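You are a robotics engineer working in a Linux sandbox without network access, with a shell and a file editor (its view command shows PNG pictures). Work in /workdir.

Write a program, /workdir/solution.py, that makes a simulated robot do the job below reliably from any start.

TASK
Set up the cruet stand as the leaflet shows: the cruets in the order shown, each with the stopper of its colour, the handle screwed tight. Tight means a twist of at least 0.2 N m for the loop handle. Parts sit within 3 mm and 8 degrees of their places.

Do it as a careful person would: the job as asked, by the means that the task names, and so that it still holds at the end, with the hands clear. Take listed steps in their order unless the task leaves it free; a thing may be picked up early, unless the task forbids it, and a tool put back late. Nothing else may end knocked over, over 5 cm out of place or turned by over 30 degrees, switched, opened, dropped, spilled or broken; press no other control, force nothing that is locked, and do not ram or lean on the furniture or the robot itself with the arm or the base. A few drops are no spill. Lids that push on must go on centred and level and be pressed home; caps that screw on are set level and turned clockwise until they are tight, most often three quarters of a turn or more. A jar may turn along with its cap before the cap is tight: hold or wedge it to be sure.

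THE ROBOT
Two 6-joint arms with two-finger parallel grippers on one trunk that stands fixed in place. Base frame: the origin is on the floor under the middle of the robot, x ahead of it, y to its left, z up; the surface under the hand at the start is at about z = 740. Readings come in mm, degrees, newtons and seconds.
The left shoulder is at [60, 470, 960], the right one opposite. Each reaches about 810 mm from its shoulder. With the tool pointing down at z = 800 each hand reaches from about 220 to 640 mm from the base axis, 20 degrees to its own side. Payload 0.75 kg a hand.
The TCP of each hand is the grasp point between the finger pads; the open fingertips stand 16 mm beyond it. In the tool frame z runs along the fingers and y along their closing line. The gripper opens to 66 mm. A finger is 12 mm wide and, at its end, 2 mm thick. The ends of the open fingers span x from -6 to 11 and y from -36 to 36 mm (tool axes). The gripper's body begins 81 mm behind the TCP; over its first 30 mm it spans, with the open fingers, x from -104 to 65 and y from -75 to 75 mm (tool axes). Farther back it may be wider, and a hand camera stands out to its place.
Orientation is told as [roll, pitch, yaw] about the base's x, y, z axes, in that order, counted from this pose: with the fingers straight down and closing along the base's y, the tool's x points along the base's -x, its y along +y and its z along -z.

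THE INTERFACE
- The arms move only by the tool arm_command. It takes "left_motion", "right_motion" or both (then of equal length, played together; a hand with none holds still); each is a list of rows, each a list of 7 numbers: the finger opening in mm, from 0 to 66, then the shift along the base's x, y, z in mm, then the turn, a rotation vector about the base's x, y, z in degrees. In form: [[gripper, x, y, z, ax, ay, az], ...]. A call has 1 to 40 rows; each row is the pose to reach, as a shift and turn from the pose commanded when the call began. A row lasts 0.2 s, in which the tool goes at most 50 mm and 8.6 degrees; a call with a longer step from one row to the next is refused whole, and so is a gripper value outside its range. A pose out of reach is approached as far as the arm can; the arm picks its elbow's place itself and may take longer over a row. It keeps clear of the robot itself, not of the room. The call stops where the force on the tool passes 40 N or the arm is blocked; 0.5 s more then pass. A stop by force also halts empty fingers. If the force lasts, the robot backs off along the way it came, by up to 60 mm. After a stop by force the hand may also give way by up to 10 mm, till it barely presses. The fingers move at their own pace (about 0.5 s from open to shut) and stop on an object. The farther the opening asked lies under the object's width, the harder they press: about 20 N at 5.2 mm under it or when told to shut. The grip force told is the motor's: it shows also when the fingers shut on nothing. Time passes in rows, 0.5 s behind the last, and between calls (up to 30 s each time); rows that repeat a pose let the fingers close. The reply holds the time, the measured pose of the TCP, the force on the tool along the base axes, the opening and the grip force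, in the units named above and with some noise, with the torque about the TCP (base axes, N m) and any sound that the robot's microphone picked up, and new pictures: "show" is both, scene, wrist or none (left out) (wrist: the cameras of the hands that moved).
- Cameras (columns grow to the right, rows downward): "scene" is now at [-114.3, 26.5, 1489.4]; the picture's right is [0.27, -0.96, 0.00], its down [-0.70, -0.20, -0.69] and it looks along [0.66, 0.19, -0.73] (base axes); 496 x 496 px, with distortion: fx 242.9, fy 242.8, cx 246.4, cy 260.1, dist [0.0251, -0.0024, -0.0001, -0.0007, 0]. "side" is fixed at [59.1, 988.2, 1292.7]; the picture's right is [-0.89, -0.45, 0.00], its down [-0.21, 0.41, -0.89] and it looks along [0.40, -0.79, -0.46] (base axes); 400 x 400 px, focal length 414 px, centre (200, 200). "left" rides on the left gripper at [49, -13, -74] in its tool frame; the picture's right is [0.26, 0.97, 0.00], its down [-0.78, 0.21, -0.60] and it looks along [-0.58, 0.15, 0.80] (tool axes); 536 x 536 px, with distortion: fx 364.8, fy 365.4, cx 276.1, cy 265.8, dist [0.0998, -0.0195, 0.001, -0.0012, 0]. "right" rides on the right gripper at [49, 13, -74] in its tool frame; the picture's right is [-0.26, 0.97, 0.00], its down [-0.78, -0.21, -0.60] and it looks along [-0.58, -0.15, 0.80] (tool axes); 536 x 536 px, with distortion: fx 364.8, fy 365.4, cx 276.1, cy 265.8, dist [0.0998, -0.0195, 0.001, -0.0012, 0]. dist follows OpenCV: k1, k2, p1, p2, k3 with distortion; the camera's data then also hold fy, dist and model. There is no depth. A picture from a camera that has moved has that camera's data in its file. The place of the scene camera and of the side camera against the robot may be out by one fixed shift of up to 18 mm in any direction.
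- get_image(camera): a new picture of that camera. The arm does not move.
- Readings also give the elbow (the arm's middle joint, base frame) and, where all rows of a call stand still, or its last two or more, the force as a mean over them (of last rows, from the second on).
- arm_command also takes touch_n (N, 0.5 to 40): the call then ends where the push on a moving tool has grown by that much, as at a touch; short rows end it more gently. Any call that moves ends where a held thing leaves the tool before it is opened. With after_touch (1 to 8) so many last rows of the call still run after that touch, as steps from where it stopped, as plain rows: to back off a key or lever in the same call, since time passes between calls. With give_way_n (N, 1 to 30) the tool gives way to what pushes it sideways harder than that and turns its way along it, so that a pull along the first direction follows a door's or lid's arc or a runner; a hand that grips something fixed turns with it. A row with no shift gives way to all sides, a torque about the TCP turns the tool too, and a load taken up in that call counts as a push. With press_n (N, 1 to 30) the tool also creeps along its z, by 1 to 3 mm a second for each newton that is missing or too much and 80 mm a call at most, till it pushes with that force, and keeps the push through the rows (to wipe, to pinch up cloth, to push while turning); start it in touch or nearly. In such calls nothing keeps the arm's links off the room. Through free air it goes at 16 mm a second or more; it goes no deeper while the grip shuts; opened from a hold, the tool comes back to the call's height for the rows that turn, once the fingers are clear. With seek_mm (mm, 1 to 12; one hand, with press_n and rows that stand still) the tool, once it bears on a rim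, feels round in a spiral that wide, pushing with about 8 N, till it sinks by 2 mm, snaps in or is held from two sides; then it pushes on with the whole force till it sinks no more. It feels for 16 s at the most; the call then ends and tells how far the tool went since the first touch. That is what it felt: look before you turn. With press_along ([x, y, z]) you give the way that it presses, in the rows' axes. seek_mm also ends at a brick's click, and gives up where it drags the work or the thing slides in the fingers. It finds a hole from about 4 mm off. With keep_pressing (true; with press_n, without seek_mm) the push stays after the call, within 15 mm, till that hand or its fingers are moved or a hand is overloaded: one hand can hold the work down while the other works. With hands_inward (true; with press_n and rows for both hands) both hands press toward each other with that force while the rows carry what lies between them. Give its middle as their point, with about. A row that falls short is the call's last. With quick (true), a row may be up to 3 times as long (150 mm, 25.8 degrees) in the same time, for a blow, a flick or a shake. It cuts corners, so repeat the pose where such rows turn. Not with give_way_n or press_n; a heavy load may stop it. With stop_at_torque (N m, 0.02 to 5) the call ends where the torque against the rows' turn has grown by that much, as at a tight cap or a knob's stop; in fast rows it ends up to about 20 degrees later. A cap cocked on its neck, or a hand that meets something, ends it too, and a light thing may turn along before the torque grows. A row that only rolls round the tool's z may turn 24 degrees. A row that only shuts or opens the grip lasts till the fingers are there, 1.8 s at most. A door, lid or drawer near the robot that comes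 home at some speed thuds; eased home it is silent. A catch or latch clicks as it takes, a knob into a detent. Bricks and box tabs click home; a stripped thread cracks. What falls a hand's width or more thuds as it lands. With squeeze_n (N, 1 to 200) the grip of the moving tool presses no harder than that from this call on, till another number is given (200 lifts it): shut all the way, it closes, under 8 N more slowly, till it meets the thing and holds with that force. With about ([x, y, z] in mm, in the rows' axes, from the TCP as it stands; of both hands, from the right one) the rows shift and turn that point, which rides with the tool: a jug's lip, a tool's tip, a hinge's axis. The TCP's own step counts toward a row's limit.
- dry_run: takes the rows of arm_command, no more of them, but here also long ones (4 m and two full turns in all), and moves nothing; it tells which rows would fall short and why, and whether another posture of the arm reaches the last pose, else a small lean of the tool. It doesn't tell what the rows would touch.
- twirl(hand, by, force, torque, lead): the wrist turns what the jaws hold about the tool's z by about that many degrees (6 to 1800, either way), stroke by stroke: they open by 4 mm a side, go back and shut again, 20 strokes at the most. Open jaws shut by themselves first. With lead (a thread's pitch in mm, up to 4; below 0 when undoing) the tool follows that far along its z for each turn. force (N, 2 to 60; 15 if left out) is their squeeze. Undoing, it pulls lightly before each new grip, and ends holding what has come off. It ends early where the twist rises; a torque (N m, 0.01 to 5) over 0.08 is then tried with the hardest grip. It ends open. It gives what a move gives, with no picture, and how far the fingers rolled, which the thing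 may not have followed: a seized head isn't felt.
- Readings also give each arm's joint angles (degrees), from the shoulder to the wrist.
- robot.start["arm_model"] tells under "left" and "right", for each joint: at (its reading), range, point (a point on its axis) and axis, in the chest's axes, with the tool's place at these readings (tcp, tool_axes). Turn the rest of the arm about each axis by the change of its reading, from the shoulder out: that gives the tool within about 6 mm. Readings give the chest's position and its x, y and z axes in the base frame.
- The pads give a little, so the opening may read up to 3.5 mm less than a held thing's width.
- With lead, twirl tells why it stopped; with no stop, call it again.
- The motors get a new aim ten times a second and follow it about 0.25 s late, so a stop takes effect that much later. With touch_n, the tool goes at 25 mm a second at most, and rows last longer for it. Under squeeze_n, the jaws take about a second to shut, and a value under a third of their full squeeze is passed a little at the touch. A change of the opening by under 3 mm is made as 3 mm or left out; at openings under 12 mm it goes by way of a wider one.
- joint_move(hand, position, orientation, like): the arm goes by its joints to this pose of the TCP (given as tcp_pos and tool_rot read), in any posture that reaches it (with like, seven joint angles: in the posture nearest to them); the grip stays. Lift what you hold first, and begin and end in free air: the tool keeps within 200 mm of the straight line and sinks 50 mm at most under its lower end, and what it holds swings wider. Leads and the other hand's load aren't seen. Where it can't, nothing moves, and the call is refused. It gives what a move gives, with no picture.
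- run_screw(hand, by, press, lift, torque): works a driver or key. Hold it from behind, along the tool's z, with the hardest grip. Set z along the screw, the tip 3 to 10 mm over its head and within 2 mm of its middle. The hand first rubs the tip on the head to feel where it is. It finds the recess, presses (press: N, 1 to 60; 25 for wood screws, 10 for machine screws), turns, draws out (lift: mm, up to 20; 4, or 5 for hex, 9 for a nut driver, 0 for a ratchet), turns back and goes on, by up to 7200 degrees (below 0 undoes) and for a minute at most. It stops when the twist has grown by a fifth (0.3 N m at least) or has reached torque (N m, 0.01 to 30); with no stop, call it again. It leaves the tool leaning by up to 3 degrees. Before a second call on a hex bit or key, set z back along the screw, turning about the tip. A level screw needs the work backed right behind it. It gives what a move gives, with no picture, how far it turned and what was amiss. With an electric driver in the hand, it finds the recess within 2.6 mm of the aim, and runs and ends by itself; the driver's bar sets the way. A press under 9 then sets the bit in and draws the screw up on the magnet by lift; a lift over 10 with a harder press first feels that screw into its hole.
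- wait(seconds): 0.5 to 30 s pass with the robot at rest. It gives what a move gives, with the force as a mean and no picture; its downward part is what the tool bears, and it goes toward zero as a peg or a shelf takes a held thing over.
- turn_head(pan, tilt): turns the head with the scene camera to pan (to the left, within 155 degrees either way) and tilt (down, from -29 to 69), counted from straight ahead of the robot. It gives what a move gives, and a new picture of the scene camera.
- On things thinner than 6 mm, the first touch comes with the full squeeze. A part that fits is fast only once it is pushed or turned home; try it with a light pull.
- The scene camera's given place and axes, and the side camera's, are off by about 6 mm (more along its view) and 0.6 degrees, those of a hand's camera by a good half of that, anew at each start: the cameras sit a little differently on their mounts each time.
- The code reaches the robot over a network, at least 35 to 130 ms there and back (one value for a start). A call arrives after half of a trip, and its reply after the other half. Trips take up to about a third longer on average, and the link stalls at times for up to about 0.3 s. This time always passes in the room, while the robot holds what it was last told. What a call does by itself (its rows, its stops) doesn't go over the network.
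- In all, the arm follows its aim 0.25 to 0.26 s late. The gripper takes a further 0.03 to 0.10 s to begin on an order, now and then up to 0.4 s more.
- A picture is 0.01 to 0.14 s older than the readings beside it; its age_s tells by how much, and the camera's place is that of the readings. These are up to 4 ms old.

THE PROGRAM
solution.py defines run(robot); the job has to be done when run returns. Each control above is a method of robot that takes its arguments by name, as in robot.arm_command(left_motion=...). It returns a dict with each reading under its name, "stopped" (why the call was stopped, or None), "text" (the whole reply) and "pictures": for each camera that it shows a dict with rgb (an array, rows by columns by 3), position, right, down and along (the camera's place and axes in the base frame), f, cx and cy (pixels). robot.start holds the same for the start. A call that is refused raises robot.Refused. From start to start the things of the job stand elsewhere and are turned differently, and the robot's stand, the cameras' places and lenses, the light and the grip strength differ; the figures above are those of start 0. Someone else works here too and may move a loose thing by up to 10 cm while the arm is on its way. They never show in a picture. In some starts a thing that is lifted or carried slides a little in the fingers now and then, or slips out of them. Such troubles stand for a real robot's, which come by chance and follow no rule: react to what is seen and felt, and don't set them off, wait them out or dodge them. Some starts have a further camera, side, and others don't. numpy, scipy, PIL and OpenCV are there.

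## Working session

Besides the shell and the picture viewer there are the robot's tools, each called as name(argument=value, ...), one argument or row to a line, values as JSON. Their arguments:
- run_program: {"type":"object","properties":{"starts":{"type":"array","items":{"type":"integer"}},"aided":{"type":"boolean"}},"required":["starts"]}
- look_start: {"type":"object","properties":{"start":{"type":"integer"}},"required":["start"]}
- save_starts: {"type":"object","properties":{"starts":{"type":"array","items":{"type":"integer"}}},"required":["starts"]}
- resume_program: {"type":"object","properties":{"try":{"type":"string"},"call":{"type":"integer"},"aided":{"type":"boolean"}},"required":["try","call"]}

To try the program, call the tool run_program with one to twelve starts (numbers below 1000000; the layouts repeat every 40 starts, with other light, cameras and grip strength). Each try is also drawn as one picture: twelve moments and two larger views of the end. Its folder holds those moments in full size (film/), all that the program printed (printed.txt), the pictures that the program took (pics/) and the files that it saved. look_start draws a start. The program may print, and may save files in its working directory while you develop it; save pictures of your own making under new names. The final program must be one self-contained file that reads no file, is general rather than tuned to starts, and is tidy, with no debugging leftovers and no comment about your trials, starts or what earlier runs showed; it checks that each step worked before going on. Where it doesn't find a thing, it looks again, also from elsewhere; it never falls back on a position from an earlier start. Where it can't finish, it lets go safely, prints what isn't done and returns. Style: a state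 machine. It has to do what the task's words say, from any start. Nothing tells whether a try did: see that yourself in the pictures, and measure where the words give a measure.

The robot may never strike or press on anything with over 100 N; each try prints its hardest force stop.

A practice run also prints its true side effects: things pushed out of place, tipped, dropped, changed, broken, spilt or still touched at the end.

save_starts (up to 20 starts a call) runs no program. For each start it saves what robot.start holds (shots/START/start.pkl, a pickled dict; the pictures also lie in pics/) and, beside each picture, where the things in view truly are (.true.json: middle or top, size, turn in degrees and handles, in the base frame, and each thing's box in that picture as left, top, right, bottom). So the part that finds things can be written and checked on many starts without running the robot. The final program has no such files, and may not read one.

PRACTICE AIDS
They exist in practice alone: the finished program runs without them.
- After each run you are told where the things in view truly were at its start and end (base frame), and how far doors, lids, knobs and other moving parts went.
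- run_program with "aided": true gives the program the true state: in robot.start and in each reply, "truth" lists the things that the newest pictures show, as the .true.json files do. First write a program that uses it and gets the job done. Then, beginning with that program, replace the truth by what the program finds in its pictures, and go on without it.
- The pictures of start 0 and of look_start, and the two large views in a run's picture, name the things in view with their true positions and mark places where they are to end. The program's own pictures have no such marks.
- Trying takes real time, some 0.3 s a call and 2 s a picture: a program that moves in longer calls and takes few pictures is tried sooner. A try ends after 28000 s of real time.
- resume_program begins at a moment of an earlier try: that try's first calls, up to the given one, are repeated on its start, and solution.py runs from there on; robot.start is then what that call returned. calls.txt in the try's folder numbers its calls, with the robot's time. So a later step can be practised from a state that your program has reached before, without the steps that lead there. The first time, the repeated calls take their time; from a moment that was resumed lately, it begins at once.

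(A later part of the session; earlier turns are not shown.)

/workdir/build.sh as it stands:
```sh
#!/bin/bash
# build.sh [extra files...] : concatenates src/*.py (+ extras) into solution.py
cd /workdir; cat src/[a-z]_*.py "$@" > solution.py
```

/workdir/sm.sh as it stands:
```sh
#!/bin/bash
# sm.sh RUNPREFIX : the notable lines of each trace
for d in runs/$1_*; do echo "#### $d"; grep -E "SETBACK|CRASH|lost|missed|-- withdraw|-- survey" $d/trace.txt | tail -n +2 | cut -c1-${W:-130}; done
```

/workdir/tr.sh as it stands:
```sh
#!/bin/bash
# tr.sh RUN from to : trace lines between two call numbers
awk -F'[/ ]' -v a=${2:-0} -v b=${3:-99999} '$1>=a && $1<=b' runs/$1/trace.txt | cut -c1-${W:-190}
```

```bash
cd /workdir && sed -n 291,570p src/j_job.py
```

```text
    def approach(self):
        """Brings the open fingers round the thing, looking on the way down whether it is still there."""
        move, thing, arm = self.move, self.move.thing, self.move.arm
        self.use(arm)
        planned, arm.opening = move.tool(), 66.0

        def still_there():
            shot = self.look()
            if thing.pose and thing.colour and not thing.seated:
                self.scene.check_stance(shot, thing)
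            return thing.pose and norm(move.tool().p - planned.p) < 20 and norm(rotvec(move.tool().R @ planned.R.T)) < 20

        self.travel(arm, planned.raised(LIFT))
        if not still_there():
            return self.choose
        arm.go(move.tool().raised(40))
        if not still_there() or Terrain(self.scene, [thing]).strikes(move.tool()(hand_points(move.grasp.opening))):
            return self.withdraw
        planned, arm.opening = move.tool(), move.grasp.opening
        arm.go(planned.raised(28), 6)
        arm.settle(planned.raised(26), within=1.2, height_within=6)
        stopped = arm.follow(arm.line(planned, 4), touch_n=16)
        if stopped and arm.pose.p[2] > planned.p[2] + 5:
            raise Setback("the fingers met something over the %s" % thing.name)
        arm.settle(planned, within=2, height_within=3)
        if not still_there() or norm(move.tool().p - planned.p) > 7:
            return self.withdraw
        arm.settle(move.tool(), within=1.2, height_within=1.8)
        return self.grip if norm(move.tool().p - arm.pose.p) < 3.5 else self.withdraw

    def withdraw(self):
        self.blame()
        self.rise(TABLE + 190)
        return self.choose

    def grip(self):
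        arm, thing, grasp = self.arm, self.move.thing, self.move.grasp
        held = spun(thing.pose, self.move.spin)
        self.scene.note("grip", thing, arm.pose.inverse()(self.move.tool().p), rotvec(arm.pose.R @ self.move.tool().R.T))
        arm.set_opening(0)
        if not grasp.fits(arm.width):
            width = arm.width
            arm.set_opening(grasp.opening)
            raise Setback("the fingers closed to %.1f mm on the %s" % (width, thing.name))
        grip = arm.pose.inverse() @ held
        pads = grip([0, 0, grasp.height])
        thing.grip = grip.turned(swing(grip.axis, grip.axis * [1, not grasp.aligns, 1]), pads).shifted([0, -pads[1], 0])
        arm.held, thing.pose, self.move.origin = thing, None, arm.pose
        if thing is self.stand or thing.seated:
            return self.slide if thing is self.stand else self.screw
        height = arm.pose.p[2]
        self.rise(height + 40)
        self.look()
        self.rise(height + LIFT)
        return self.carry

    def slide(self):
        """Slides the stand over the table. It trails behind the command, so the hand goes on until it is there."""
        arm, stand, goal = self.arm, self.stand, self.move.destination.p
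        aim = arm.pose.raised(3)
        for _ in range(4):
            miss = (goal - (arm.pose @ stand.grip).p) * [1, 1, 0]
            if norm(miss) < 6:
                break
            start, aim = aim, aim.shifted(miss)
            count = int(norm(miss) / 5) + 2
            arm.run([arm.solve(start.toward(aim, k / count)) for k in range(1, count + 1)])
        arm.relax()
        self.look()
        pose = arm.pose @ stand.grip
        stand.shape = SHAPES["stand"]
        self.release(Pose([*pose.p[:2], TABLE]))
        return self.choose

    def carry(self):
        """Takes the held thing over its seat or its stop, or to another stop if the hand can't get there."""
        arm, thing, move = self.arm, self.arm.held, self.move
        self.check_hold()
        terrain = Terrain(self.scene)
        ready = self.stand.pose and (self.frame.seated or self.stand.shape is not SHAPES["stand"])
        if ready and not (move.destination or move.stop) and move.tries < MOST_TRIES and self.setbacks <= MOST_SETBACKS:
            cost, move.spin = terrain.best_spin(arm, thing.grip.inverse(), move.grasp.opening, self.seat(thing), self.seat_spins(thing))
            if cost < np.inf:
                self.travel(arm, self.tool_over(LIFT))
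                return self.insert
        move.stop = plan_stop(move, terrain)
        self.travel(arm, move.stop.raised(LIFT))
        return self.set_down

    def seat_spins(self, thing):
        """The handle goes on with the wrist wound back for a stroke."""
        if thing is not self.handle:
            return seat_spins(thing.kind)
        ahead = heading(self.stand.pose.p - self.arm.chain.shoulder) - heading(self.stand.pose.R[:, 0])
        return [ahead - turn for turn in (0, 20)]

    def tool_over(self, height):
        """The tool pose that has the held thing so high over its seat."""
        thing = self.arm.held
        return spun(self.seat(thing), self.move.spin).raised(height) @ thing.grip.inverse()

    def height_left(self):
        thing = self.arm.held
        return (self.arm.pose @ thing.grip).p[2] - self.seat(thing).p[2]

    def set_down(self):
        """Lowers the held thing at its stop until it, or a fingertip, is on the table."""
        arm, thing, move = self.arm, self.arm.held, self.move
        move.tries += 1
        axis = thing.grip.axis
        arm.go(move.stop.raised(40))
        self.look()
        if move.tries < 2 * MOST_TRIES and angle_between(axis, thing.grip.axis) > 4 and not move.grasp.skew:
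            self.rise(move.stop.p[2] + LIFT)
            return self.carry
        points = np.r_[thing.grip(np.concatenate(thing.shape.pieces)), hand_points(arm.width)]

        def clearance(tool):
            return tool(points)[:, 2].min() - TABLE

        tool = move.stop.raised(-clearance(move.stop))
        arm.go(tool.raised(10), 8)
        arm.settle(tool.raised(8), within=3, height_within=4, leeway=4)
        self.press_down(lambda: arm.line(tool.raised(-4), 2.5), lambda: clearance(arm.pose) < 1.5)
        if len(move.false_stops) < 2 and clearance(arm.pose) > 6:
            raise Setback("the %s met something over the table" % thing.name)
        pose = arm.pose @ thing.grip
        lying = is_lying(pose)
        self.release(resting(thing.kind, pose(thing.shape.middle), heading(pose.axis if lying else pose.R[:, 0]), lying))
        return self.choose

    def insert(self):
        """Lines the held part up with its seat by sight and lowers it until it is home."""
        arm, thing = self.arm, self.arm.held
        entry, depth = ENTRY[thing.kind], THREAD * (thing is self.handle)
        self.move.tries += 1
        for height in (entry + 35, entry + 10):
            before = self.seat(thing).p
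            arm.go(self.tool_over(height), 15)
            shot = self.look()
            if not self.stand.pose or norm(self.seat(thing).p - before) > 20:
                raise Setback("the stand is not where it was")
        if not shot.verdicts[thing]:
            self.move.tries = MOST_TRIES
            raise Setback("the %s can't be made out in the fingers" % thing.name)
        arm.settle(self.tool_over(entry + 8), thing.grip.p, within=1.2, height_within=4, leeway=4)
        arm.settle(self.tool_over(entry + 3), thing.grip.p, height_within=2, leeway=2.5)
        self.scene.note("entry", thing, (arm.pose @ thing.grip).p - self.seat(thing).p)
        self.press_down(lambda: arm.sinking(thing.grip.p, self.height_left() - entry + 8), lambda: self.height_left() < entry - 3)
        self.scene.note("entered", thing, (arm.pose @ thing.grip).p - self.seat(thing).p)
        if self.height_left() < entry - 2:
            self.press_down(lambda: arm.line(self.tool_over(depth - 6), 2.5), lambda: self.height_left() < depth + 2.5)
        self.scene.note("down", thing, (arm.pose @ thing.grip).p - self.seat(thing).p)
        self.scene.loosen(self.scene.assembly(), 1, 1)
        self.look()
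        pose = arm.pose @ thing.grip
        self.scene.note("in", thing, pose.p - self.seat(thing).p, angle_between(pose.axis, UP))
        if not self.sits(thing, pose, ENTERED[thing.kind], 9):
            raise Setback("the %s did not go home" % thing.name)
        thing.seated = True
        if thing is self.handle:
            self.turned = 0.0
            return self.screw
        home = spun(Pose(self.seat(thing).p, pose.R), 0)
        self.release(*([home, pose] if self.height_left() > 6 else [home]))
        thing.seated = bool(thing.pose) and self.sits(thing, thing.pose)
        if thing is self.frame and thing.seated:
            self.first_ring = heading(self.seat(self.cruets[self.scene.order[0]]).p - thing.pose.p)
        return self.choose

    def turn_handle(self, angle, step, **options):
        before = self.arm.wound
        stopped = self.arm.follow(self.arm.roll(angle, step), **options)
        self.turned += self.arm.wound - before
        self.check_hold()
        return stopped

    def twist(self):
        """The torque against the clockwise turn, less what the wrist's friction makes of it."""
        return -self.arm.moment @ self.arm.pose.axis - np.median(self.frictions)

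    def screw(self):
        """One clockwise stroke of the wrist with the handle, to its end or until the twist grows."""
        arm = self.arm
        pressing = {"press_n": 6} if self.turned > 360 * (THREAD + 1.5) else {}
        stopped = self.turn_handle(max(STROKE_END - arm.wound, 5), 5, stop_at_torque=TIGHT - 0.1, **pressing)
        self.scene.note("stroke", self.turned, bool(stopped), self.twist(), arm.width, arm.pose.p)
        if stopped or self.twist() > TIGHT / 2:
            return self.tighten
        self.frictions.append(-arm.moment @ arm.pose.axis)
        return self.regrip if self.turned < 360 * 3 * THREAD else self.finish

    def regrip(self):
        """Lets the handle go, winds the wrist back by a half turn and takes the loop again."""
        arm, handle, move = self.arm, self.handle, self.move
        pose = Pose(self.seat(handle).raised(max(THREAD - self.turned / 360, 0)).p, (arm.pose @ handle.grip).R)
        self.let_go(spun(pose, 0), 62)
        arm.run(arm.roll(-180, 8))
        self.scene.loosen(self.scene.assembly(), 1.5, 2)
        self.look()
        move.spin = min((0, 180), key=lambda spin: norm(rotvec((spun(handle.pose, spin) @ move.grasp.pose).R @ arm.pose.R.T)))
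        arm.settle(move.tool(), within=1.0, height_within=2.5)
        return self.grip

    def tighten(self):
        """Turns on by small steps until the wrist feels a twist well over what the task asks."""
        arm, handle = self.arm, self.handle
        while self.twist() < TIGHT:
            if arm.wound > STROKE_END + 35:
                return self.regrip
            before = self.turned
            if self.turn_handle(4, 2) or self.turned < before + 0.5:
                raise Setback("the wrist does not turn")
            self.scene.note("tighten", self.turned, self.twist(), arm.width)
        arm.relax()
        self.scene.loosen(self.scene.assembly(), 2, 4)
        self.look()
        pose = arm.pose @ handle.grip
        self.scene.note("tight", pose.p - self.seat(handle).p, angle_between(pose.axis, UP))
        if self.turned < 360 * (THREAD - 2) and not self.sits(handle, pose, 2):
            self.turn_handle(-min(self.turned + 30, arm.wound + 150), 5)
            raise Setback("the handle jams on the thread")
        self.tight = True
        self.release(spun(Pose(self.seat(handle).p, pose.R), 0))
        return self.choose

    def inspect(self):
        """Looks the finished stand over from two sides."""
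        verdicts = []
        for tool in self.viewpoints(Pose([0, 0, 205], tool_axes(0)), 2):
            self.travel(self.arm, tool)
            verdicts.append(self.look().verdicts)
        for thing in (*self.cruets.values(), *self.stoppers.values()):
            seen = [verdict.get(thing) for verdict in verdicts]
            self.scene.note("inspect", thing, tuple(seen), thing.pose.p - self.seat(thing).p, angle_between(thing.pose.axis, UP))
            thing.seated = self.sits(thing, thing.pose)
            if seen == [False, False]:
                thing.pose, thing.seated = None, False
        return self.choose if self.waiting() else self.finish

    def recover(self):
        """After a setback: up and away, and on with the held thing or with a fresh look."""
        arm, thing = self.arm, self.arm.held
        arm.relax()
        arm.set_opening(arm.opening)
        if thing and (thing is self.stand or thing.seated):
            self.let_go(spun(arm.pose @ thing.grip, 0), self.move.grasp.opening)
        elif thing and arm.width < self.move.grasp.width / 3:
            arm.held = None
        self.rise(max(TABLE + 190, min(arm.pose.p[2] + 70, 990)))
        self.scene.loosen(self.scene.assembly(), 2, 2)
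        if not arm.held:
            arm.set_opening(66.0)
        if self.scene.clutter is None:
            return self.survey
        self.look()
        return self.carry if arm.held else self.choose

    def finish(self):
        """Lets go of whatever is still held where it finds a rest, takes the hands away and tells how things stand."""
        undone = ["the %s is not in its place" % thing.name for thing in self.waiting()]
        undone += ["the handle is not tight"] * (not self.tight)
        print("Not done: " + "; ".join(undone) if undone else "The cruet stand is set up.")
        with contextlib.suppress(Setback):
            if self.arm.held:
                self.arm.follow(self.arm.line(Pose([*self.arm.pose.p[:2], TABLE + 20], self.arm.pose.R), 4), touch_n=10)
                self.arm.set_opening(62)
                self.arm.held = None
            self.rise(TABLE + 210)
            self.use(None)


def run(robot):
    Job(robot).run()
```

```bash
cd /workdir && ./build.sh dev.py && python3 -c "import solution" && timeout 500 python3 mock2.py "[4]" 0 2>&1 | tail -5
```

```text
4 411 15 0 ['The cruet stand is set up.']
```

run_program(
  starts=[0,1,2,3,11,13,14,15,16,17],
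  aided=true,
)

```text
start 0: the program ran to its end; ended at 867 s after 499 calls; force stops 0; side effects: none; picture: runs/033_start0/film.png
truly, at the start (base frame, mm): cruet stand middle [309.0, 272.0, 778.0], turned 158.0 degrees; ring frame middle [420.0, 485.0, 751.0], turned 85.0 degrees; pink cruet middle [403.0, -87.0, 785.0], turned 58.0 degrees; pink stopper middle [275.0, 104.0, 759.0], turned -178.0 degrees; green cruet middle [471.0, -196.0, 785.0], turned 62.0 degrees; green stopper middle [307.0, -162.0, 759.0], turned 56.0 degrees; yellow cruet middle [519.0, -19.0, 785.0], turned -21.0 degrees; yellow stopper middle [473.0, 161.0, 759.0], turned -74.0 degrees; blue cruet middle [397.0, 17.0, 785.0], turned -131.0 degrees; blue stopper middle [521.0, 56.0, 759.0], turned 54.0 degrees; loop handle middle [377.0, 88.0, 749.0], turned 31.0 degrees; drilled stopper block middle [295.0, -25.0, 752.0], turned -90.0 degrees; large tree tier middle [400.0, -340.0, 770.0], turned -79.0 degrees; candelabra leaflet middle [676.0, 1.0, 873.0], turned 90.0 degrees
truly, at the end (base frame, mm): cruet stand middle [308.0, 272.0, 778.0], turned 157.0 degrees; ring frame middle [308.0, 272.0, 793.0], turned 70.0 degrees; pink cruet middle [289.0, 315.0, 801.0], turned 138.0 degrees; pink stopper middle [289.0, 315.0, 851.0], turned -45.0 degrees; green cruet middle [266.0, 253.0, 801.0], turned -105.0 degrees; green stopper middle [266.0, 253.0, 851.0], turned 145.0 degrees; yellow cruet middle [329.0, 230.0, 801.0], turned -82.0 degrees; yellow stopper middle [329.0, 231.0, 851.0], turned -58.0 degrees; blue cruet middle [350.0, 293.0, 801.0], turned -40.0 degrees; blue stopper middle [350.0, 293.0, 851.0], turned -51.0 degrees; loop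 handle middle [308.0, 272.0, 855.0], turned 29.0 degrees; medium tree tier middle [310.0, -500.0, 769.0], turned -79.0 degrees; pointed tree top middle [460.0, -500.0, 771.0], turned -79.0 degrees; large tree tier middle [400.0, -340.0, 770.0], turned -79.0 degrees; cruet leaflet middle [674.0, 429.0, 873.0], turned -90.0 degrees; tree leaflet middle [674.0, -431.0, 873.0], turned -90.0 degrees
The cruet stand is set up.
calls 499 pics 116 clock 867 real 930 moves 14 surveys 1

start 1: the program ran to its end; ended at 1213 s after 743 calls; force stops 0; side effects: none; picture: runs/033_start1/film.png
truly, at the start (base frame, mm): cruet stand middle [568.0, 199.0, 778.0], turned 105.0 degrees; ring frame middle [553.0, 413.0, 751.0], turned -153.0 degrees; pink cruet middle [415.0, -117.0, 785.0], turned -141.0 degrees; pink stopper middle [429.0, 179.0, 759.0], turned 169.0 degrees; green cruet middle [658.0, -130.0, 785.0], turned 110.0 degrees; green stopper middle [405.0, 93.0, 759.0], turned -111.0 degrees; yellow cruet middle [398.0, -206.0, 785.0], turned 20.0 degrees; yellow stopper middle [608.0, -201.0, 759.0], turned -135.0 degrees; blue cruet middle [571.0, 53.0, 785.0], turned 170.0 degrees; blue stopper middle [554.0, -150.0, 750.0], turned -91.0 degrees; loop handle middle [385.0, 323.0, 749.0], turned 15.0 degrees; drilled stopper block middle [502.0, -73.0, 752.0], turned -89.0 degrees
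truly, at the end (base frame, mm): cruet stand middle [534.0, 225.0, 778.0], turned 103.0 degrees; ring frame middle [534.0, 225.0, 793.0], turned -77.0 degrees; pink cruet middle [495.0, 250.0, 801.0], turned -37.0 degrees; pink stopper middle [495.0, 250.0, 851.0], turned 93.0 degrees; green cruet middle [510.0, 185.0, 801.0], turned 124.0 degrees; green stopper middle [510.0, 185.0, 851.0], turned -156.0 degrees; yellow cruet middle [574.0, 201.0, 801.0], turned 156.0 degrees; yellow stopper middle [574.0, 200.0, 851.0], turned -75.0 degrees; blue cruet middle [559.0, 264.0, 801.0], turned -129.0 degrees; blue stopper middle [559.0, 264.0, 851.0], turned 163.0 degrees; loop handle middle [534.0, 225.0, 855.0], turned -176.0 degrees; medium tree tier middle [460.0, -550.0, 769.0], turned -79.0 degrees; large tree tier middle [550.0, -390.0, 770.0], turned -79.0 degrees; pointed tree top middle [610.0, -550.0, 771.0], turned -79.0 degrees
The cruet stand is set up.
calls 743 pics 152 clock 1213 real 1157 moves 23 surveys 1

start 2: the program ran to its end; ended at 1169 s after 661 calls; force stops 0; side effects: none; picture: runs/033_start2/film.png
truly, at the start (base frame, mm): cruet stand middle [397.0, 223.0, 778.0], turned 166.0 degrees; ring frame middle [383.0, 454.0, 751.0], turned -137.0 degrees; pink cruet middle [506.0, -142.0, 785.0], turned -34.0 degrees; pink stopper middle [428.0, -27.0, 759.0], turned 104.0 degrees; green cruet middle [432.0, 78.0, 785.0], turned -22.0 degrees; green stopper middle [292.0, -51.0, 759.0], turned -141.0 degrees; yellow cruet middle [546.0, 38.0, 785.0], turned 92.0 degrees; yellow stopper middle [566.0, 134.0, 759.0], turned -177.0 degrees; blue cruet middle [414.0, -219.0, 785.0], turned 157.0 degrees;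 blue stopper middle [567.0, -102.0, 759.0], turned 133.0 degrees; loop handle middle [337.0, 66.0, 749.0], turned 103.0 degrees; drilled stopper block middle [345.0, -75.0, 752.0], turned -90.0 degrees; large tree tier middle [450.0, -390.0, 770.0], turned -79.0 degrees
truly, at the end (base frame, mm): cruet stand middle [397.0, 223.0, 778.0], turned 166.0 degrees; ring frame middle [397.0, 223.0, 793.0], turned 163.0 degrees; pink cruet middle [376.0, 264.0, 801.0], turned 10.0 degrees; pink stopper middle [375.0, 264.0, 851.0], turned 73.0 degrees; green cruet middle [356.0, 201.0, 801.0], turned -52.0 degrees; green stopper middle [356.0, 201.0, 851.0], turned 131.0 degrees; yellow cruet middle [420.0, 182.0, 801.0], turned 10.0 degrees; yellow stopper middle [419.0, 182.0, 851.0], turned 78.0 degrees; blue cruet middle [439.0, 245.0, 801.0], turned 23.0 degrees; blue stopper middle [439.0, 245.0, 851.0], turned 134.0 degrees; loop handle middle [397.0, 223.0, 855.0], turned 14.0 degrees; large tree tier middle [450.0, -390.0, 770.0], turned -79.0 degrees; medium tree tier middle [360.0, -550.0, 769.0], turned -79.0 degrees; pointed tree top middle [510.0, -550.0, 771.0], turned -79.0 degrees; tree leaflet middle [724.0, -481.0, 873.0], turned -90.0 degrees; cruet leaflet middle [724.0, 379.0, 873.0], turned -90.0 degrees
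The cruet stand is set up.
calls 661 pics 149 clock 1169 real 1191 moves 20 surveys 2

start 3: the program ran to its end; ended at 917 s after 502 calls; force stops 0; side effects: none; picture: runs/033_start3/film.png
truly, at the start (base frame, mm): cruet stand middle [509.0, 10.0, 778.0], turned 84.0 degrees; ring frame middle [495.0, 201.0, 751.0], turned 141.0 degrees; pink cruet middle [567.0, -271.0, 785.0], turned -89.0 degrees; pink stopper middle [355.0, -41.0, 759.0], turned -75.0 degrees; green cruet middle [566.0, -150.0, 785.0], turned 41.0 degrees; green stopper middle [498.0, -266.0, 759.0], turned -26.0 degrees; yellow cruet middle [553.0, -365.0, 785.0], turned -33.0 degrees; yellow stopper middle [288.0, -326.0, 759.0], turned 53.0 degrees; blue cruet middle [443.0, -334.0, 785.0], turned 13.0 degrees; blue stopper middle [289.0, -278.0, 759.0], turned 116.0 degrees; loop handle middle [345.0, 255.0, 749.0], turned 163.0 degrees; large tree tier middle [450.0, -540.0, 770.0], turned -79.0 degrees; drilled stopper block middle [345.0, -225.0, 752.0], turned -90.0 degrees; candelabra leaflet middle [726.0, -199.0, 873.0], turned 90.0 degrees; tree leaflet middle [723.0, -631.0, 873.0], turned -90.0 degrees; pointed tree top middle [510.0, -700.0, 771.0], turned -79.0 degrees
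truly, at the end (base frame, mm): cruet stand middle [383.0, 83.0, 778.0], turned 89.0 degrees; ring frame middle [383.0, 83.0, 793.0], turned -1.0 degrees; pink cruet middle [350.0, 117.0, 801.0], turned 9.0 degrees; pink stopper middle [350.0, 117.0, 851.0], turned -121.0 degrees; green cruet middle [350.0, 50.0, 801.0], turned 57.0 degrees; green stopper middle [350.0, 50.0, 851.0], turned -55.0 degrees; yellow cruet middle [416.0, 49.0, 801.0], turned 111.0 degrees; yellow stopper middle [416.0, 49.0, 851.0], turned -35.0 degrees; blue cruet middle [416.0, 116.0, 801.0], turned 144.0 degrees; blue stopper middle [416.0, 116.0, 851.0], turned -120.0 degrees; loop handle middle [383.0, 83.0, 855.0], turned 161.0 degrees; large tree tier middle [450.0, -540.0, 770.0], turned -79.0 degrees; drilled stopper block middle [345.0, -225.0, 752.0], turned -90.0 degrees; medium tree tier middle [360.0, -700.0, 769.0], turned -79.0 degrees; pointed tree top middle [510.0, -700.0, 771.0], turned -79.0 degrees; tree leaflet middle [723.0, -631.0, 873.0], turned -90.0 degrees
The cruet stand is set up.
calls 502 pics 115 clock 917 real 951 moves 14 surveys 1

start 11: the program ran to its end; ended at 947 s after 552 calls; force stops 0; side effects: none; picture: runs/033_start11/film.png
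truly, at the start (base frame, mm): cruet stand middle [370.0, 137.0, 778.0], turned -90.0 degrees; ring frame middle [470.0, 363.0, 751.0], turned -3.0 degrees; pink cruet middle [573.0, 4.0, 785.0], turned -68.0 degrees; pink stopper middle [476.0, 48.0, 759.0], turned 11.0 degrees; green cruet middle [535.0, -116.0, 785.0], turned 66.0 degrees; green stopper middle [430.0, -260.0, 759.0], turned -115.0 degrees; yellow cruet middle [458.0, -182.0, 785.0], turned -38.0 degrees; yellow stopper middle [356.0, -237.0, 759.0], turned -22.0 degrees; blue cruet middle [449.0, -116.0, 785.0], turned 103.0 degrees; blue stopper middle [289.0, -52.0, 759.0], turned 110.0 degrees; loop handle middle [523.0, 159.0, 749.0], turned 174.0 degrees; drilled stopper block middle [345.0, -75.0, 752.0], turned -90.0 degrees; large tree tier middle [450.0, -390.0, 770.0], turned -79.0 degrees; candelabra leaflet middle [726.0, -49.0, 873.0], turned 90.0 degrees
truly, at the end (base frame, mm): cruet stand middle [370.0, 137.0, 778.0], turned -91.0 degrees; ring frame middle [370.0, 137.0, 793.0], turned -92.0 degrees; pink cruet middle [338.0, 171.0, 801.0], turned -162.0 degrees; pink stopper middle [338.0, 171.0, 851.0], turned 42.0 degrees; green cruet middle [336.0, 105.0, 801.0], turned 34.0 degrees; green stopper middle [336.0, 105.0, 851.0], turned -12.0 degrees; yellow cruet middle [402.0, 103.0, 801.0], turned 81.0 degrees; yellow stopper middle [402.0, 103.0, 851.0], turned 117.0 degrees; blue cruet middle [404.0, 169.0, 801.0], turned 2.0 degrees; blue stopper middle [404.0, 169.0, 851.0], turned 111.0 degrees; loop handle middle [370.0, 137.0, 855.0], turned -178.0 degrees; large tree tier middle [450.0, -390.0, 770.0], turned -79.0 degrees; medium tree tier middle [360.0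, -550.0, 769.0], turned -79.0 degrees; pointed tree top middle [510.0, -550.0, 771.0], turned -79.0 degrees; cruet leaflet middle [724.0, 379.0, 873.0], turned -90.0 degrees; tree leaflet middle [724.0, -481.0, 873.0], turned -90.0 degrees
The cruet stand is set up.
calls 552 pics 125 clock 947 real 964 moves 15 surveys 2

start 13: the program ran to its end; ended at 1062 s after 630 calls; force stops 0; side effects: none; picture: runs/033_start13/film.png
truly, at the start (base frame, mm): cruet stand middle [483.0, -3.0, 778.0], turned -38.0 degrees; ring frame middle [505.0, 228.0, 751.0], turned -123.0 degrees; pink cruet middle [482.0, -199.0, 785.0], turned 133.0 degrees; pink stopper middle [308.0, 39.0, 759.0], turned 70.0 degrees; green cruet middle [411.0, -182.0, 785.0], turned -165.0 degrees; green stopper middle [351.0, 15.0, 759.0], turned -94.0 degrees; yellow cruet middle [431.0, -289.0, 785.0], turned -118.0 degrees; yellow stopper middle [436.0, -383.0, 759.0], turned -128.0 degrees; blue cruet middle [554.0, -234.0, 785.0], turned -48.0 degrees; blue stopper middle [289.0, -37.0, 759.0], turned -52.0 degrees; loop handle middle [305.0, 174.0, 749.0], turned -90.0 degrees; drilled stopper block middle [345.0, -225.0, 752.0], turned -90.0 degrees; large tree tier middle [450.0, -540.0, 770.0], turned -79.0 degrees; candelabra leaflet middle [726.0, -199.0, 873.0], turned 90.0 degrees; cruet leaflet middle [724.0, 229.0, 873.0], turned -90.0 degrees
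truly, at the end (base frame, mm): cruet stand middle [428.0, 87.0, 778.0], turned -34.0 degrees; ring frame middle [428.0, 87.0, 793.0], turned 148.0 degrees; pink cruet middle [418.0, 132.0, 801.0], turned -140.0 degrees; pink stopper middle [418.0, 132.0, 851.0], turned 27.0 degrees; green cruet middle [383.0, 76.0, 801.0], turned -104.0 degrees; green stopper middle [383.0, 76.0, 851.0], turned -138.0 degrees; yellow cruet middle [438.0, 41.0, 801.0], turned -128.0 degrees; yellow stopper middle [438.0, 42.0, 851.0], turned -92.0 degrees; blue cruet middle [473.0, 97.0, 801.0], turned -61.0 degrees; blue stopper middle [473.0, 97.0, 851.0], turned -52.0 degrees; loop handle middle [428.0, 87.0, 855.0], turned 168.0 degrees; large tree tier middle [450.0, -540.0, 770.0], turned -79.0 degrees; drilled stopper block middle [345.0, -225.0, 752.0], turned -90.0 degrees; medium tree tier middle [360.0, -700.0, 769.0], turned -79.0 degrees; pointed tree top middle [510.0, -700.0, 771.0], turned -79.0 degrees; tree leaflet middle [723.0, -631.0, 873.0], turned -90.0 degrees
The cruet stand is set up.
calls 630 pics 133 clock 1062 real 1071 moves 19 surveys 1

start 14: the program ran to its end; ended at 931 s after 525 calls; force stops 0; side effects: none; picture: runs/033_start14/film.png
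truly, at the start (base frame, mm): cruet stand middle [414.0, 161.0, 778.0], turned 134.0 degrees; ring frame middle [529.0, 388.0, 751.0], turned 113.0 degrees; pink cruet middle [273.0, -7.0, 785.0], turned 63.0 degrees; pink stopper middle [518.0, -155.0, 759.0], turned 74.0 degrees; green cruet middle [578.0, -31.0, 785.0], turned 148.0 degrees; green stopper middle [451.0, -155.0, 759.0], turned -68.0 degrees; yellow cruet middle [540.0, -218.0, 785.0], turned -145.0 degrees; yellow stopper middle [503.0, 17.0, 759.0], turned 110.0 degrees; blue cruet middle [581.0, -143.0, 785.0], turned 90.0 degrees; blue stopper middle [586.0, 139.0, 759.0], turned -95.0 degrees; loop handle middle [398.0, 405.0, 749.0], turned -170.0 degrees; medium tree tier middle [360.0, -550.0, 769.0], turned -79.0 degrees; pointed tree top middle [510.0, -550.0, 771.0], turned -79.0 degrees; large tree tier middle [450.0, -390.0, 770.0], turned -79.0 degrees; drilled stopper block middle [345.0, -75.0, 752.0], turned -90.0 degrees; tree leaflet middle [724.0, -481.0, 873.0], turned -90.0 degrees
truly, at the end (base frame, mm): cruet stand middle [414.0, 162.0, 778.0], turned 135.0 degrees; ring frame middle [414.0, 162.0, 793.0], turned 43.0 degrees; pink cruet middle [367.0, 163.0, 801.0], turned 70.0 degrees; pink stopper middle [367.0, 163.0, 851.0], turned 31.0 degrees; green cruet middle [413.0, 116.0, 801.0], turned 173.0 degrees; green stopper middle [413.0, 116.0, 851.0], turned 20.0 degrees; yellow cruet middle [460.0, 161.0, 801.0], turned -121.0 degrees; yellow stopper middle [460.0, 161.0, 851.0], turned 146.0 degrees; blue cruet middle [416.0, 209.0, 801.0], turned 138.0 degrees; blue stopper middle [416.0, 209.0, 851.0], turned -34.0 degrees; loop handle middle [414.0,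 162.0, 855.0], turned 173.0 degrees; large tree tier middle [450.0, -390.0, 770.0], turned -79.0 degrees; medium tree tier middle [360.0, -550.0, 769.0], turned -79.0 degrees; pointed tree top middle [510.0, -550.0, 771.0], turned -79.0 degrees; tree leaflet middle [724.0, -481.0, 873.0], turned -90.0 degrees; cruet leaflet middle [724.0, 379.0, 873.0], turned -90.0 degrees
The cruet stand is set up.
calls 525 pics 125 clock 931 real 1023 moves 15 surveys 1

start 15: the program ran to its end; ended at 970 s after 578 calls; force stops 0; side effects: none; picture: runs/033_start15/film.png
truly, at the start (base frame, mm): cruet stand middle [450.0, 15.0, 778.0], turned -90.0 degrees; ring frame middle [522.0, 288.0, 751.0], turned 84.0 degrees; pink cruet middle [313.0, -46.0, 785.0], turned -85.0 degrees; pink stopper middle [582.0, 74.0, 759.0], turned -113.0 degrees; green cruet middle [296.0, 67.0, 785.0], turned -17.0 degrees; green stopper middle [450.0, -126.0, 759.0], turned 135.0 degrees; yellow cruet middle [572.0, -115.0, 785.0], turned 124.0 degrees; yellow stopper middle [290.0, 3.0, 759.0], turned -160.0 degrees; blue cruet middle [517.0, -303.0, 785.0], turned -138.0 degrees; blue stopper middle [282.0, -337.0, 759.0], turned 13.0 degrees; loop handle middle [373.0, 177.0, 749.0], turned -144.0 degrees; drilled stopper block middle [345.0, -225.0, 752.0], turned -90.0 degrees; cruet leaflet middle [724.0, 229.0, 873.0], turned -90.0 degrees
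truly, at the end (base frame, mm): cruet stand middle [417.0, 95.0, 778.0], turned -91.0 degrees; ring frame middle [417.0, 95.0, 793.0], turned 85.0 degrees; pink cruet middle [387.0, 131.0, 801.0], turned -69.0 degrees; pink stopper middle [387.0, 131.0, 851.0], turned -53.0 degrees; green cruet middle [381.0, 65.0, 801.0], turned -2.0 degrees; green stopper middle [381.0, 65.0, 851.0], turned -150.0 degrees; yellow cruet middle [447.0, 60.0, 801.0], turned -153.0 degrees; yellow stopper middle [447.0, 60.0, 851.0], turned 168.0 degrees; blue cruet middle [453.0, 126.0, 801.0], turned -61.0 degrees; blue stopper middle [453.0, 126.0, 851.0], turned -121.0 degrees; loop handle middle [417.0, 95.0, 855.0], turned -171.0 degrees; large tree tier middle [450.0, -540.0, 770.0], turned -79.0 degrees; drilled stopper block middle [345.0, -225.0, 752.0], turned -90.0 degrees; medium tree tier middle [360.0, -700.0, 769.0], turned -79.0 degrees; pointed tree top middle [510.0, -700.0, 771.0], turned -79.0 degrees; tree leaflet middle [724.0, -631.0, 873.0], turned -90.0 degrees
The cruet stand is set up.
calls 578 pics 136 clock 970 real 988 moves 18 surveys 1

start 16: the program ran to its end; ended at 880 s after 524 calls; force stops 1, the hardest at 40 N; side effects: none; picture: runs/033_start16/film.png
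truly, at the start (base frame, mm): cruet stand middle [499.0, 70.0, 778.0], turned 30.0 degrees; ring frame middle [338.0, 310.0, 751.0], turned -119.0 degrees; pink cruet middle [579.0, -114.0, 785.0], turned 125.0 degrees; pink stopper middle [273.0, -71.0, 759.0], turned -59.0 degrees; green cruet middle [540.0, 258.0, 785.0], turned -19.0 degrees; green stopper middle [343.0, 7.0, 759.0], turned 0.0 degrees; yellow cruet middle [545.0, -247.0, 785.0], turned -52.0 degrees; yellow stopper middle [457.0, -230.0, 759.0], turned 14.0 degrees; blue cruet middle [489.0, -167.0, 785.0], turned 128.0 degrees; blue stopper middle [413.0, -97.0, 759.0], turned 111.0 degrees; loop handle middle [297.0, 128.0, 749.0], turned -19.0 degrees; medium tree tier middle [360.0, -600.0, 769.0], turned -79.0 degrees; pointed tree top middle [510.0, -600.0, 771.0], turned -79.0 degrees; drilled stopper block middle [345.0, -125.0, 752.0], turned -90.0 degrees; large tree tier middle [450.0, -440.0, 770.0], turned -79.0 degrees
truly, at the end (base frame, mm): cruet stand middle [469.0, 41.0, 778.0], turned 25.0 degrees; ring frame middle [448.0, 119.0, 765.0], turned 19.0 degrees; pink cruet middle [579.0, -114.0, 785.0], turned 125.0 degrees; pink stopper middle [273.0, -71.0, 759.0], turned -59.0 degrees; green cruet middle [540.0, 258.0, 785.0], turned -19.0 degrees; green stopper middle [343.0, 7.0, 759.0], turned 0.0 degrees; yellow cruet middle [545.0, -247.0, 785.0], turned -52.0 degrees; yellow stopper middle [457.0, -230.0, 759.0], turned 14.0 degrees; blue cruet middle [489.0, -167.0, 785.0], turned 128.0 degrees; blue stopper middle [413.0, -97.0, 759.0], turned 111.0 degrees; loop handle middle [297.0, 128.0, 749.0], turned -19.0 degrees; large tree tier middle [450.0, -440.0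, 770.0], turned -79.0 degrees; medium tree tier middle [360.0, -600.0, 769.0], turned -79.0 degrees; pointed tree top middle [510.0, -600.0, 771.0], turned -79.0 degrees; tree leaflet middle [724.0, -531.0, 873.0], turned -90.0 degrees; drilled stopper block middle [345.0, -125.0, 752.0], turned -90.0 degrees
No way to go on was found; looking again.
No way to go on was found; looking again.
No way to go on was found; looking again.
No way to go on was found; looking again.
No way to go on was found; looking again.
No way to go on was found; looking again.
Not done: the frame is not in its place; the blue cruet is not in its place; the yellow cruet is not in its place; the green cruet is not in its place; the pink cruet is not in its place; the blue stopper is not in its place; the yellow stopper is not in its place; the green stopper is not in its place; the pink stopper is not in its place; the handle is not in its place; the handle is not tight
calls 524 pics 169 clock 880 real 743 moves 31 surveys 9

start 17: the program ran to its end; ended at 1265 s after 745 calls; force stops 0; side effects: none; picture: runs/033_start17/film.png
truly, at the start (base frame, mm): cruet stand middle [528.0, 46.0, 778.0], turned 125.0 degrees; ring frame middle [491.0, 243.0, 751.0], turned 6.0 degrees; pink cruet middle [609.0, -264.0, 785.0], turned -112.0 degrees; pink stopper middle [341.0, 17.0, 759.0], turned -95.0 degrees; green cruet middle [356.0, -68.0, 785.0], turned -52.0 degrees; green stopper middle [514.0, -297.0, 759.0], turned -106.0 degrees; yellow cruet middle [498.0, -229.0, 785.0], turned -146.0 degrees; yellow stopper middle [557.0, -366.0, 759.0], turned 10.0 degrees; blue cruet middle [604.0, -130.0, 785.0], turned 11.0 degrees; blue stopper middle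 [370.0, 112.0, 759.0], turned -70.0 degrees; loop handle middle [331.0, 192.0, 748.0], turned -104.0 degrees; drilled stopper block middle [395.0, -225.0, 752.0], turned -90.0 degrees; candelabra leaflet middle [776.0, -199.0, 873.0], turned 90.0 degrees
truly, at the end (base frame, mm): cruet stand middle [487.0, 162.0, 778.0], turned 121.0 degrees; ring frame middle [487.0, 162.0, 793.0], turned -150.0 degrees; pink cruet middle [443.0, 174.0, 801.0], turned -150.0 degrees; pink stopper middle [443.0, 174.0, 851.0], turned -138.0 degrees; green cruet middle [475.0, 118.0, 801.0], turned -47.0 degrees; green stopper middle [475.0, 118.0, 851.0], turned 42.0 degrees; yellow cruet middle [533.0, 150.0, 801.0], turned -130.0 degrees; yellow stopper middle [533.0, 150.0, 851.0], turned -79.0 degrees; blue cruet middle [500.0, 207.0, 801.0], turned -18.0 degrees; blue stopper middle [500.0, 208.0, 851.0], turned -115.0 degrees; loop handle middle [487.0, 162.0, 855.0], turned -167.0 degrees; large tree tier middle [500.0, -540.0, 770.0], turned -79.0 degrees; drilled stopper block middle [395.0, -225.0, 752.0], turned -90.0 degrees; medium tree tier middle [410.0, -700.0, 769.0], turned -79.0 degrees; pointed tree top middle [560.0, -700.0, 771.0], turned -79.0 degrees
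The cruet stand is set up.
calls 745 pics 160 clock 1265 real 1240 moves 23 surveys 1
```

```bash
cd /workdir && ./sm.sh 033; W=170 ./tr.sh 033_start16 0 80
```

```text
#### runs/033_start0
#### runs/033_start1
53/13 -- withdraw T[568, 199] y105 t0 z740
74/16 -- withdraw T[568, 199] y105 t0 z740
474/102 -- withdraw T[418, 20] y-14 t76 z733
499/105 -- withdraw T[418, 20] y-14 t76 z733
522/108 -- withdraw T[418, 20] y-14 t76 z733
#### runs/033_start11
117/34 !! SETBACK the left arm was stopped: stopped in row 4 (left hand): the held thing
122/35 -- survey 
#### runs/033_start13
255/62 -- withdraw T[351, 15] y-94 t0 z740
295/65 -- withdraw T[351, 15] y-94 t0 z740
406/91    missed yellow stopper (0.02 1.00 False [ 0.3 -1.   0.2 -0.1  0.2 -0.1])
406/91 -- withdraw T[528, -391] y-97 t90 z736
#### runs/033_start14
#### runs/033_start15
213/52 -- withdraw T[572, -115] y124 t0 z740
#### runs/033_start16
74/25    missed stand (0.11 0.50 False [-0.5 -5.9 -1.9 -0.8 -0.1 -0. ])
87/27    missed green cruet (0.45 1.00 True [ 6.8  1.2  7.6  0.1 -0.5  0.2])
103/30 !! SETBACK the fingers closed to 0.0 mm on the frame
118/34 !! SETBACK the fingers closed to 0.0 mm on the frame
123/35    missed stand (0.12 0.53 False [-5.3 -5.1 -2.8 -0.2  0.7  1.4])
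127/37    missed stand (0.11 0.59 False [ 0.   4.6 -1.9 -0.3 -0.7  4.1])
127/37    lost stand (0.12 0.60 False [ 1.5  5.  -0.4  0.2 -0.3  3.5])
127/37    missed frame (0.08 0.62 False [ 0.3  0.5 -1.   0.3 -0.3 -0.6])
141/38 !! SETBACK the fingers closed to 0.0 mm on the frame
146/39 -- survey 
166/49 -- survey 
196/62    missed frame (0.05 0.59 False [-0.5 -0.6 -1.1 -0.4  0.9  0.1])
196/62    lost frame (0.05 0.65 False [-2.7 -0.6 -6.7 -1.2  2.4  0. ])
196/62 -- withdraw T[421, 119] y18 t11 z739
197/62 -- survey 
225/74 !! SETBACK the fingers met something over the frame
239/77 !! SETBACK the fingers met something over the frame
255/80 !! SETBACK the fingers met something over the frame
267/83 !! SETBACK the fingers met something over the frame
280/86 !! SETBACK the fingers met something over the frame
297/89 !! SETBACK the left arm was stopped: stopped in row 2 (left hand): the force on t
309/92 !! SETBACK the fingers met something over the frame
321/95 !! SETBACK the fingers met something over the frame
333/98 !! SETBACK the fingers met something over the frame
345/101 !! SETBACK the fingers met something over the frame
358/104 !! SETBACK the fingers met something over the frame
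374/107 !! SETBACK the fingers met something over the frame
386/110 !! SETBACK the fingers met something over the frame
398/113 !! SETBACK the fingers met something over the frame
410/116 !! SETBACK the fingers met something over the frame
417/118    missed frame (0.02 0.57 False [ 1.5 -3.  -0.8 -0.6 -0.  -0.2])
419/119 -- withdraw T[448, 119] y19 t14 z740
420/119 -- survey 
440/129 -- survey 
461/139 -- survey 
482/149 -- survey 
502/159 -- survey 
523/169 -- survey 
#### runs/033_start17
172/44 -- withdraw T[604, -130] y11 t0 z740
533/119 -- withdraw T[387, 4] y-3 t0 z740
556/122 -- withdraw T[387, 4] y-3 t0 z740
#### runs/033_start2
219/56 -- withdraw T[414, -219] y157 t0 z740
510/114    missed handle (0.12 0.56 False [ 1.5 -2.2 -5.6  0.   1.3  2.2])
514/115    missed handle (0.05 0.94 False [-26.2 -33.3  -2.7  -1.2   1.9   2.7])
514/115    lost handle (0.05 0.93 False [-27.  -33.4  -0.1  -0.2   0.4   3.2])
514/115 -- survey 
#### runs/033_start3
380/92    missed pink stopper (0.09 0.79 False [ 0.4  0.2  0.5  0.  -0.  -0. ])
2/0 mounts ([ 48.7 -13.5 -77.3] 0.75) ([ 45.5  14.3 -66.8] 0.65)
2/0 -- survey 
23/10    find blue cruet (1.25 [ 519.2 -166.4  740. ] False)
23/10    find yellow cruet (1.34 [ 549.6 -237.4  740. ] False)
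23/10    find green cruet (1.24 [535.4 242.  740. ] False)
23/10    find pink cruet (1.39 [ 579.1 -102.   740. ] False)
23/10    find stand (1.07 [509.  73. 740.] False)
23/10    find frame (1.20 [344. 316. 740.] False)
23/10    find block (1.19 [ 347.  -123.5  740. ] False)
23/10    find blue stopper (1.34 [414.4 -97.4 740. ] False)
23/10    find yellow stopper (1.45 [ 458.3 -228.8  740. ] False)
23/10    find green stopper (1.27 [345.9   9.7 740. ] False)
23/10    find pink stopper (1.42 [275.1 -69.1 740. ] False)
23/10    find handle (0.74 [306.1 179.  753.8] True)
23/10 == MOVE stand left 20 0 cost 1.33 from [502.5  71.3 780. ]  to [433.6 129.1 740. ] False T[499, 70] y30 t0 z740
37/13 -- grip T[499, 70] y30 t0 z740
37/13    grip stand [-0.5 -0.2  0.8] [0.1 0.  0. ]
38/13 -- slide T[499, 70] y30 t0 z740
41/14    held stand 0.51 0.51 [ 0.3 -0.1 -0.2  0.7  0.  -0. ]
47/15    after T[432, 124] y26 t0 z740 [436.1 126.6 780. ] False stand T[432, 124] y26 t0 z740 ([436.1 126.7 740. ] -0.00)
47/15 -- study_post 
52/17    post 22.70
57/19    post 20.61
57/19 == MOVE frame left 15 180 cost 4.52 from [341.1 311.  750. ]  to None None T[338, 310] y-119 t0 z740
65/22 -- grip T[338, 310] y-119 t0 z740
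65/22    grip frame [-0.6  0.  -1.6] [-0.2 -0.2  0.1]
68/23    held frame 0.53 0.50 [-0.6 -1.3  0.2  0.1  0.1  0.3]
69/23 -- carry T[331, 313] y-119 t1 z842
70/23 -- insert T[432, 126] y24 t0 z882
72/24    held frame 0.64 0.50 [-0.   0.  -0.1 -0.   0.  -0. ]
74/25    held frame 0.62 0.49 [-0. -0. -0.  0.  0.  0.]
74/25    missed stand (0.11 0.50 False [-0.5 -5.9 -1.9 -0.8 -0.1 -0. ])
79/25    entry frame [ 0.3 -0.3 39.2]
80/25    entered frame [ 0.4 -1.4 28.2]
```

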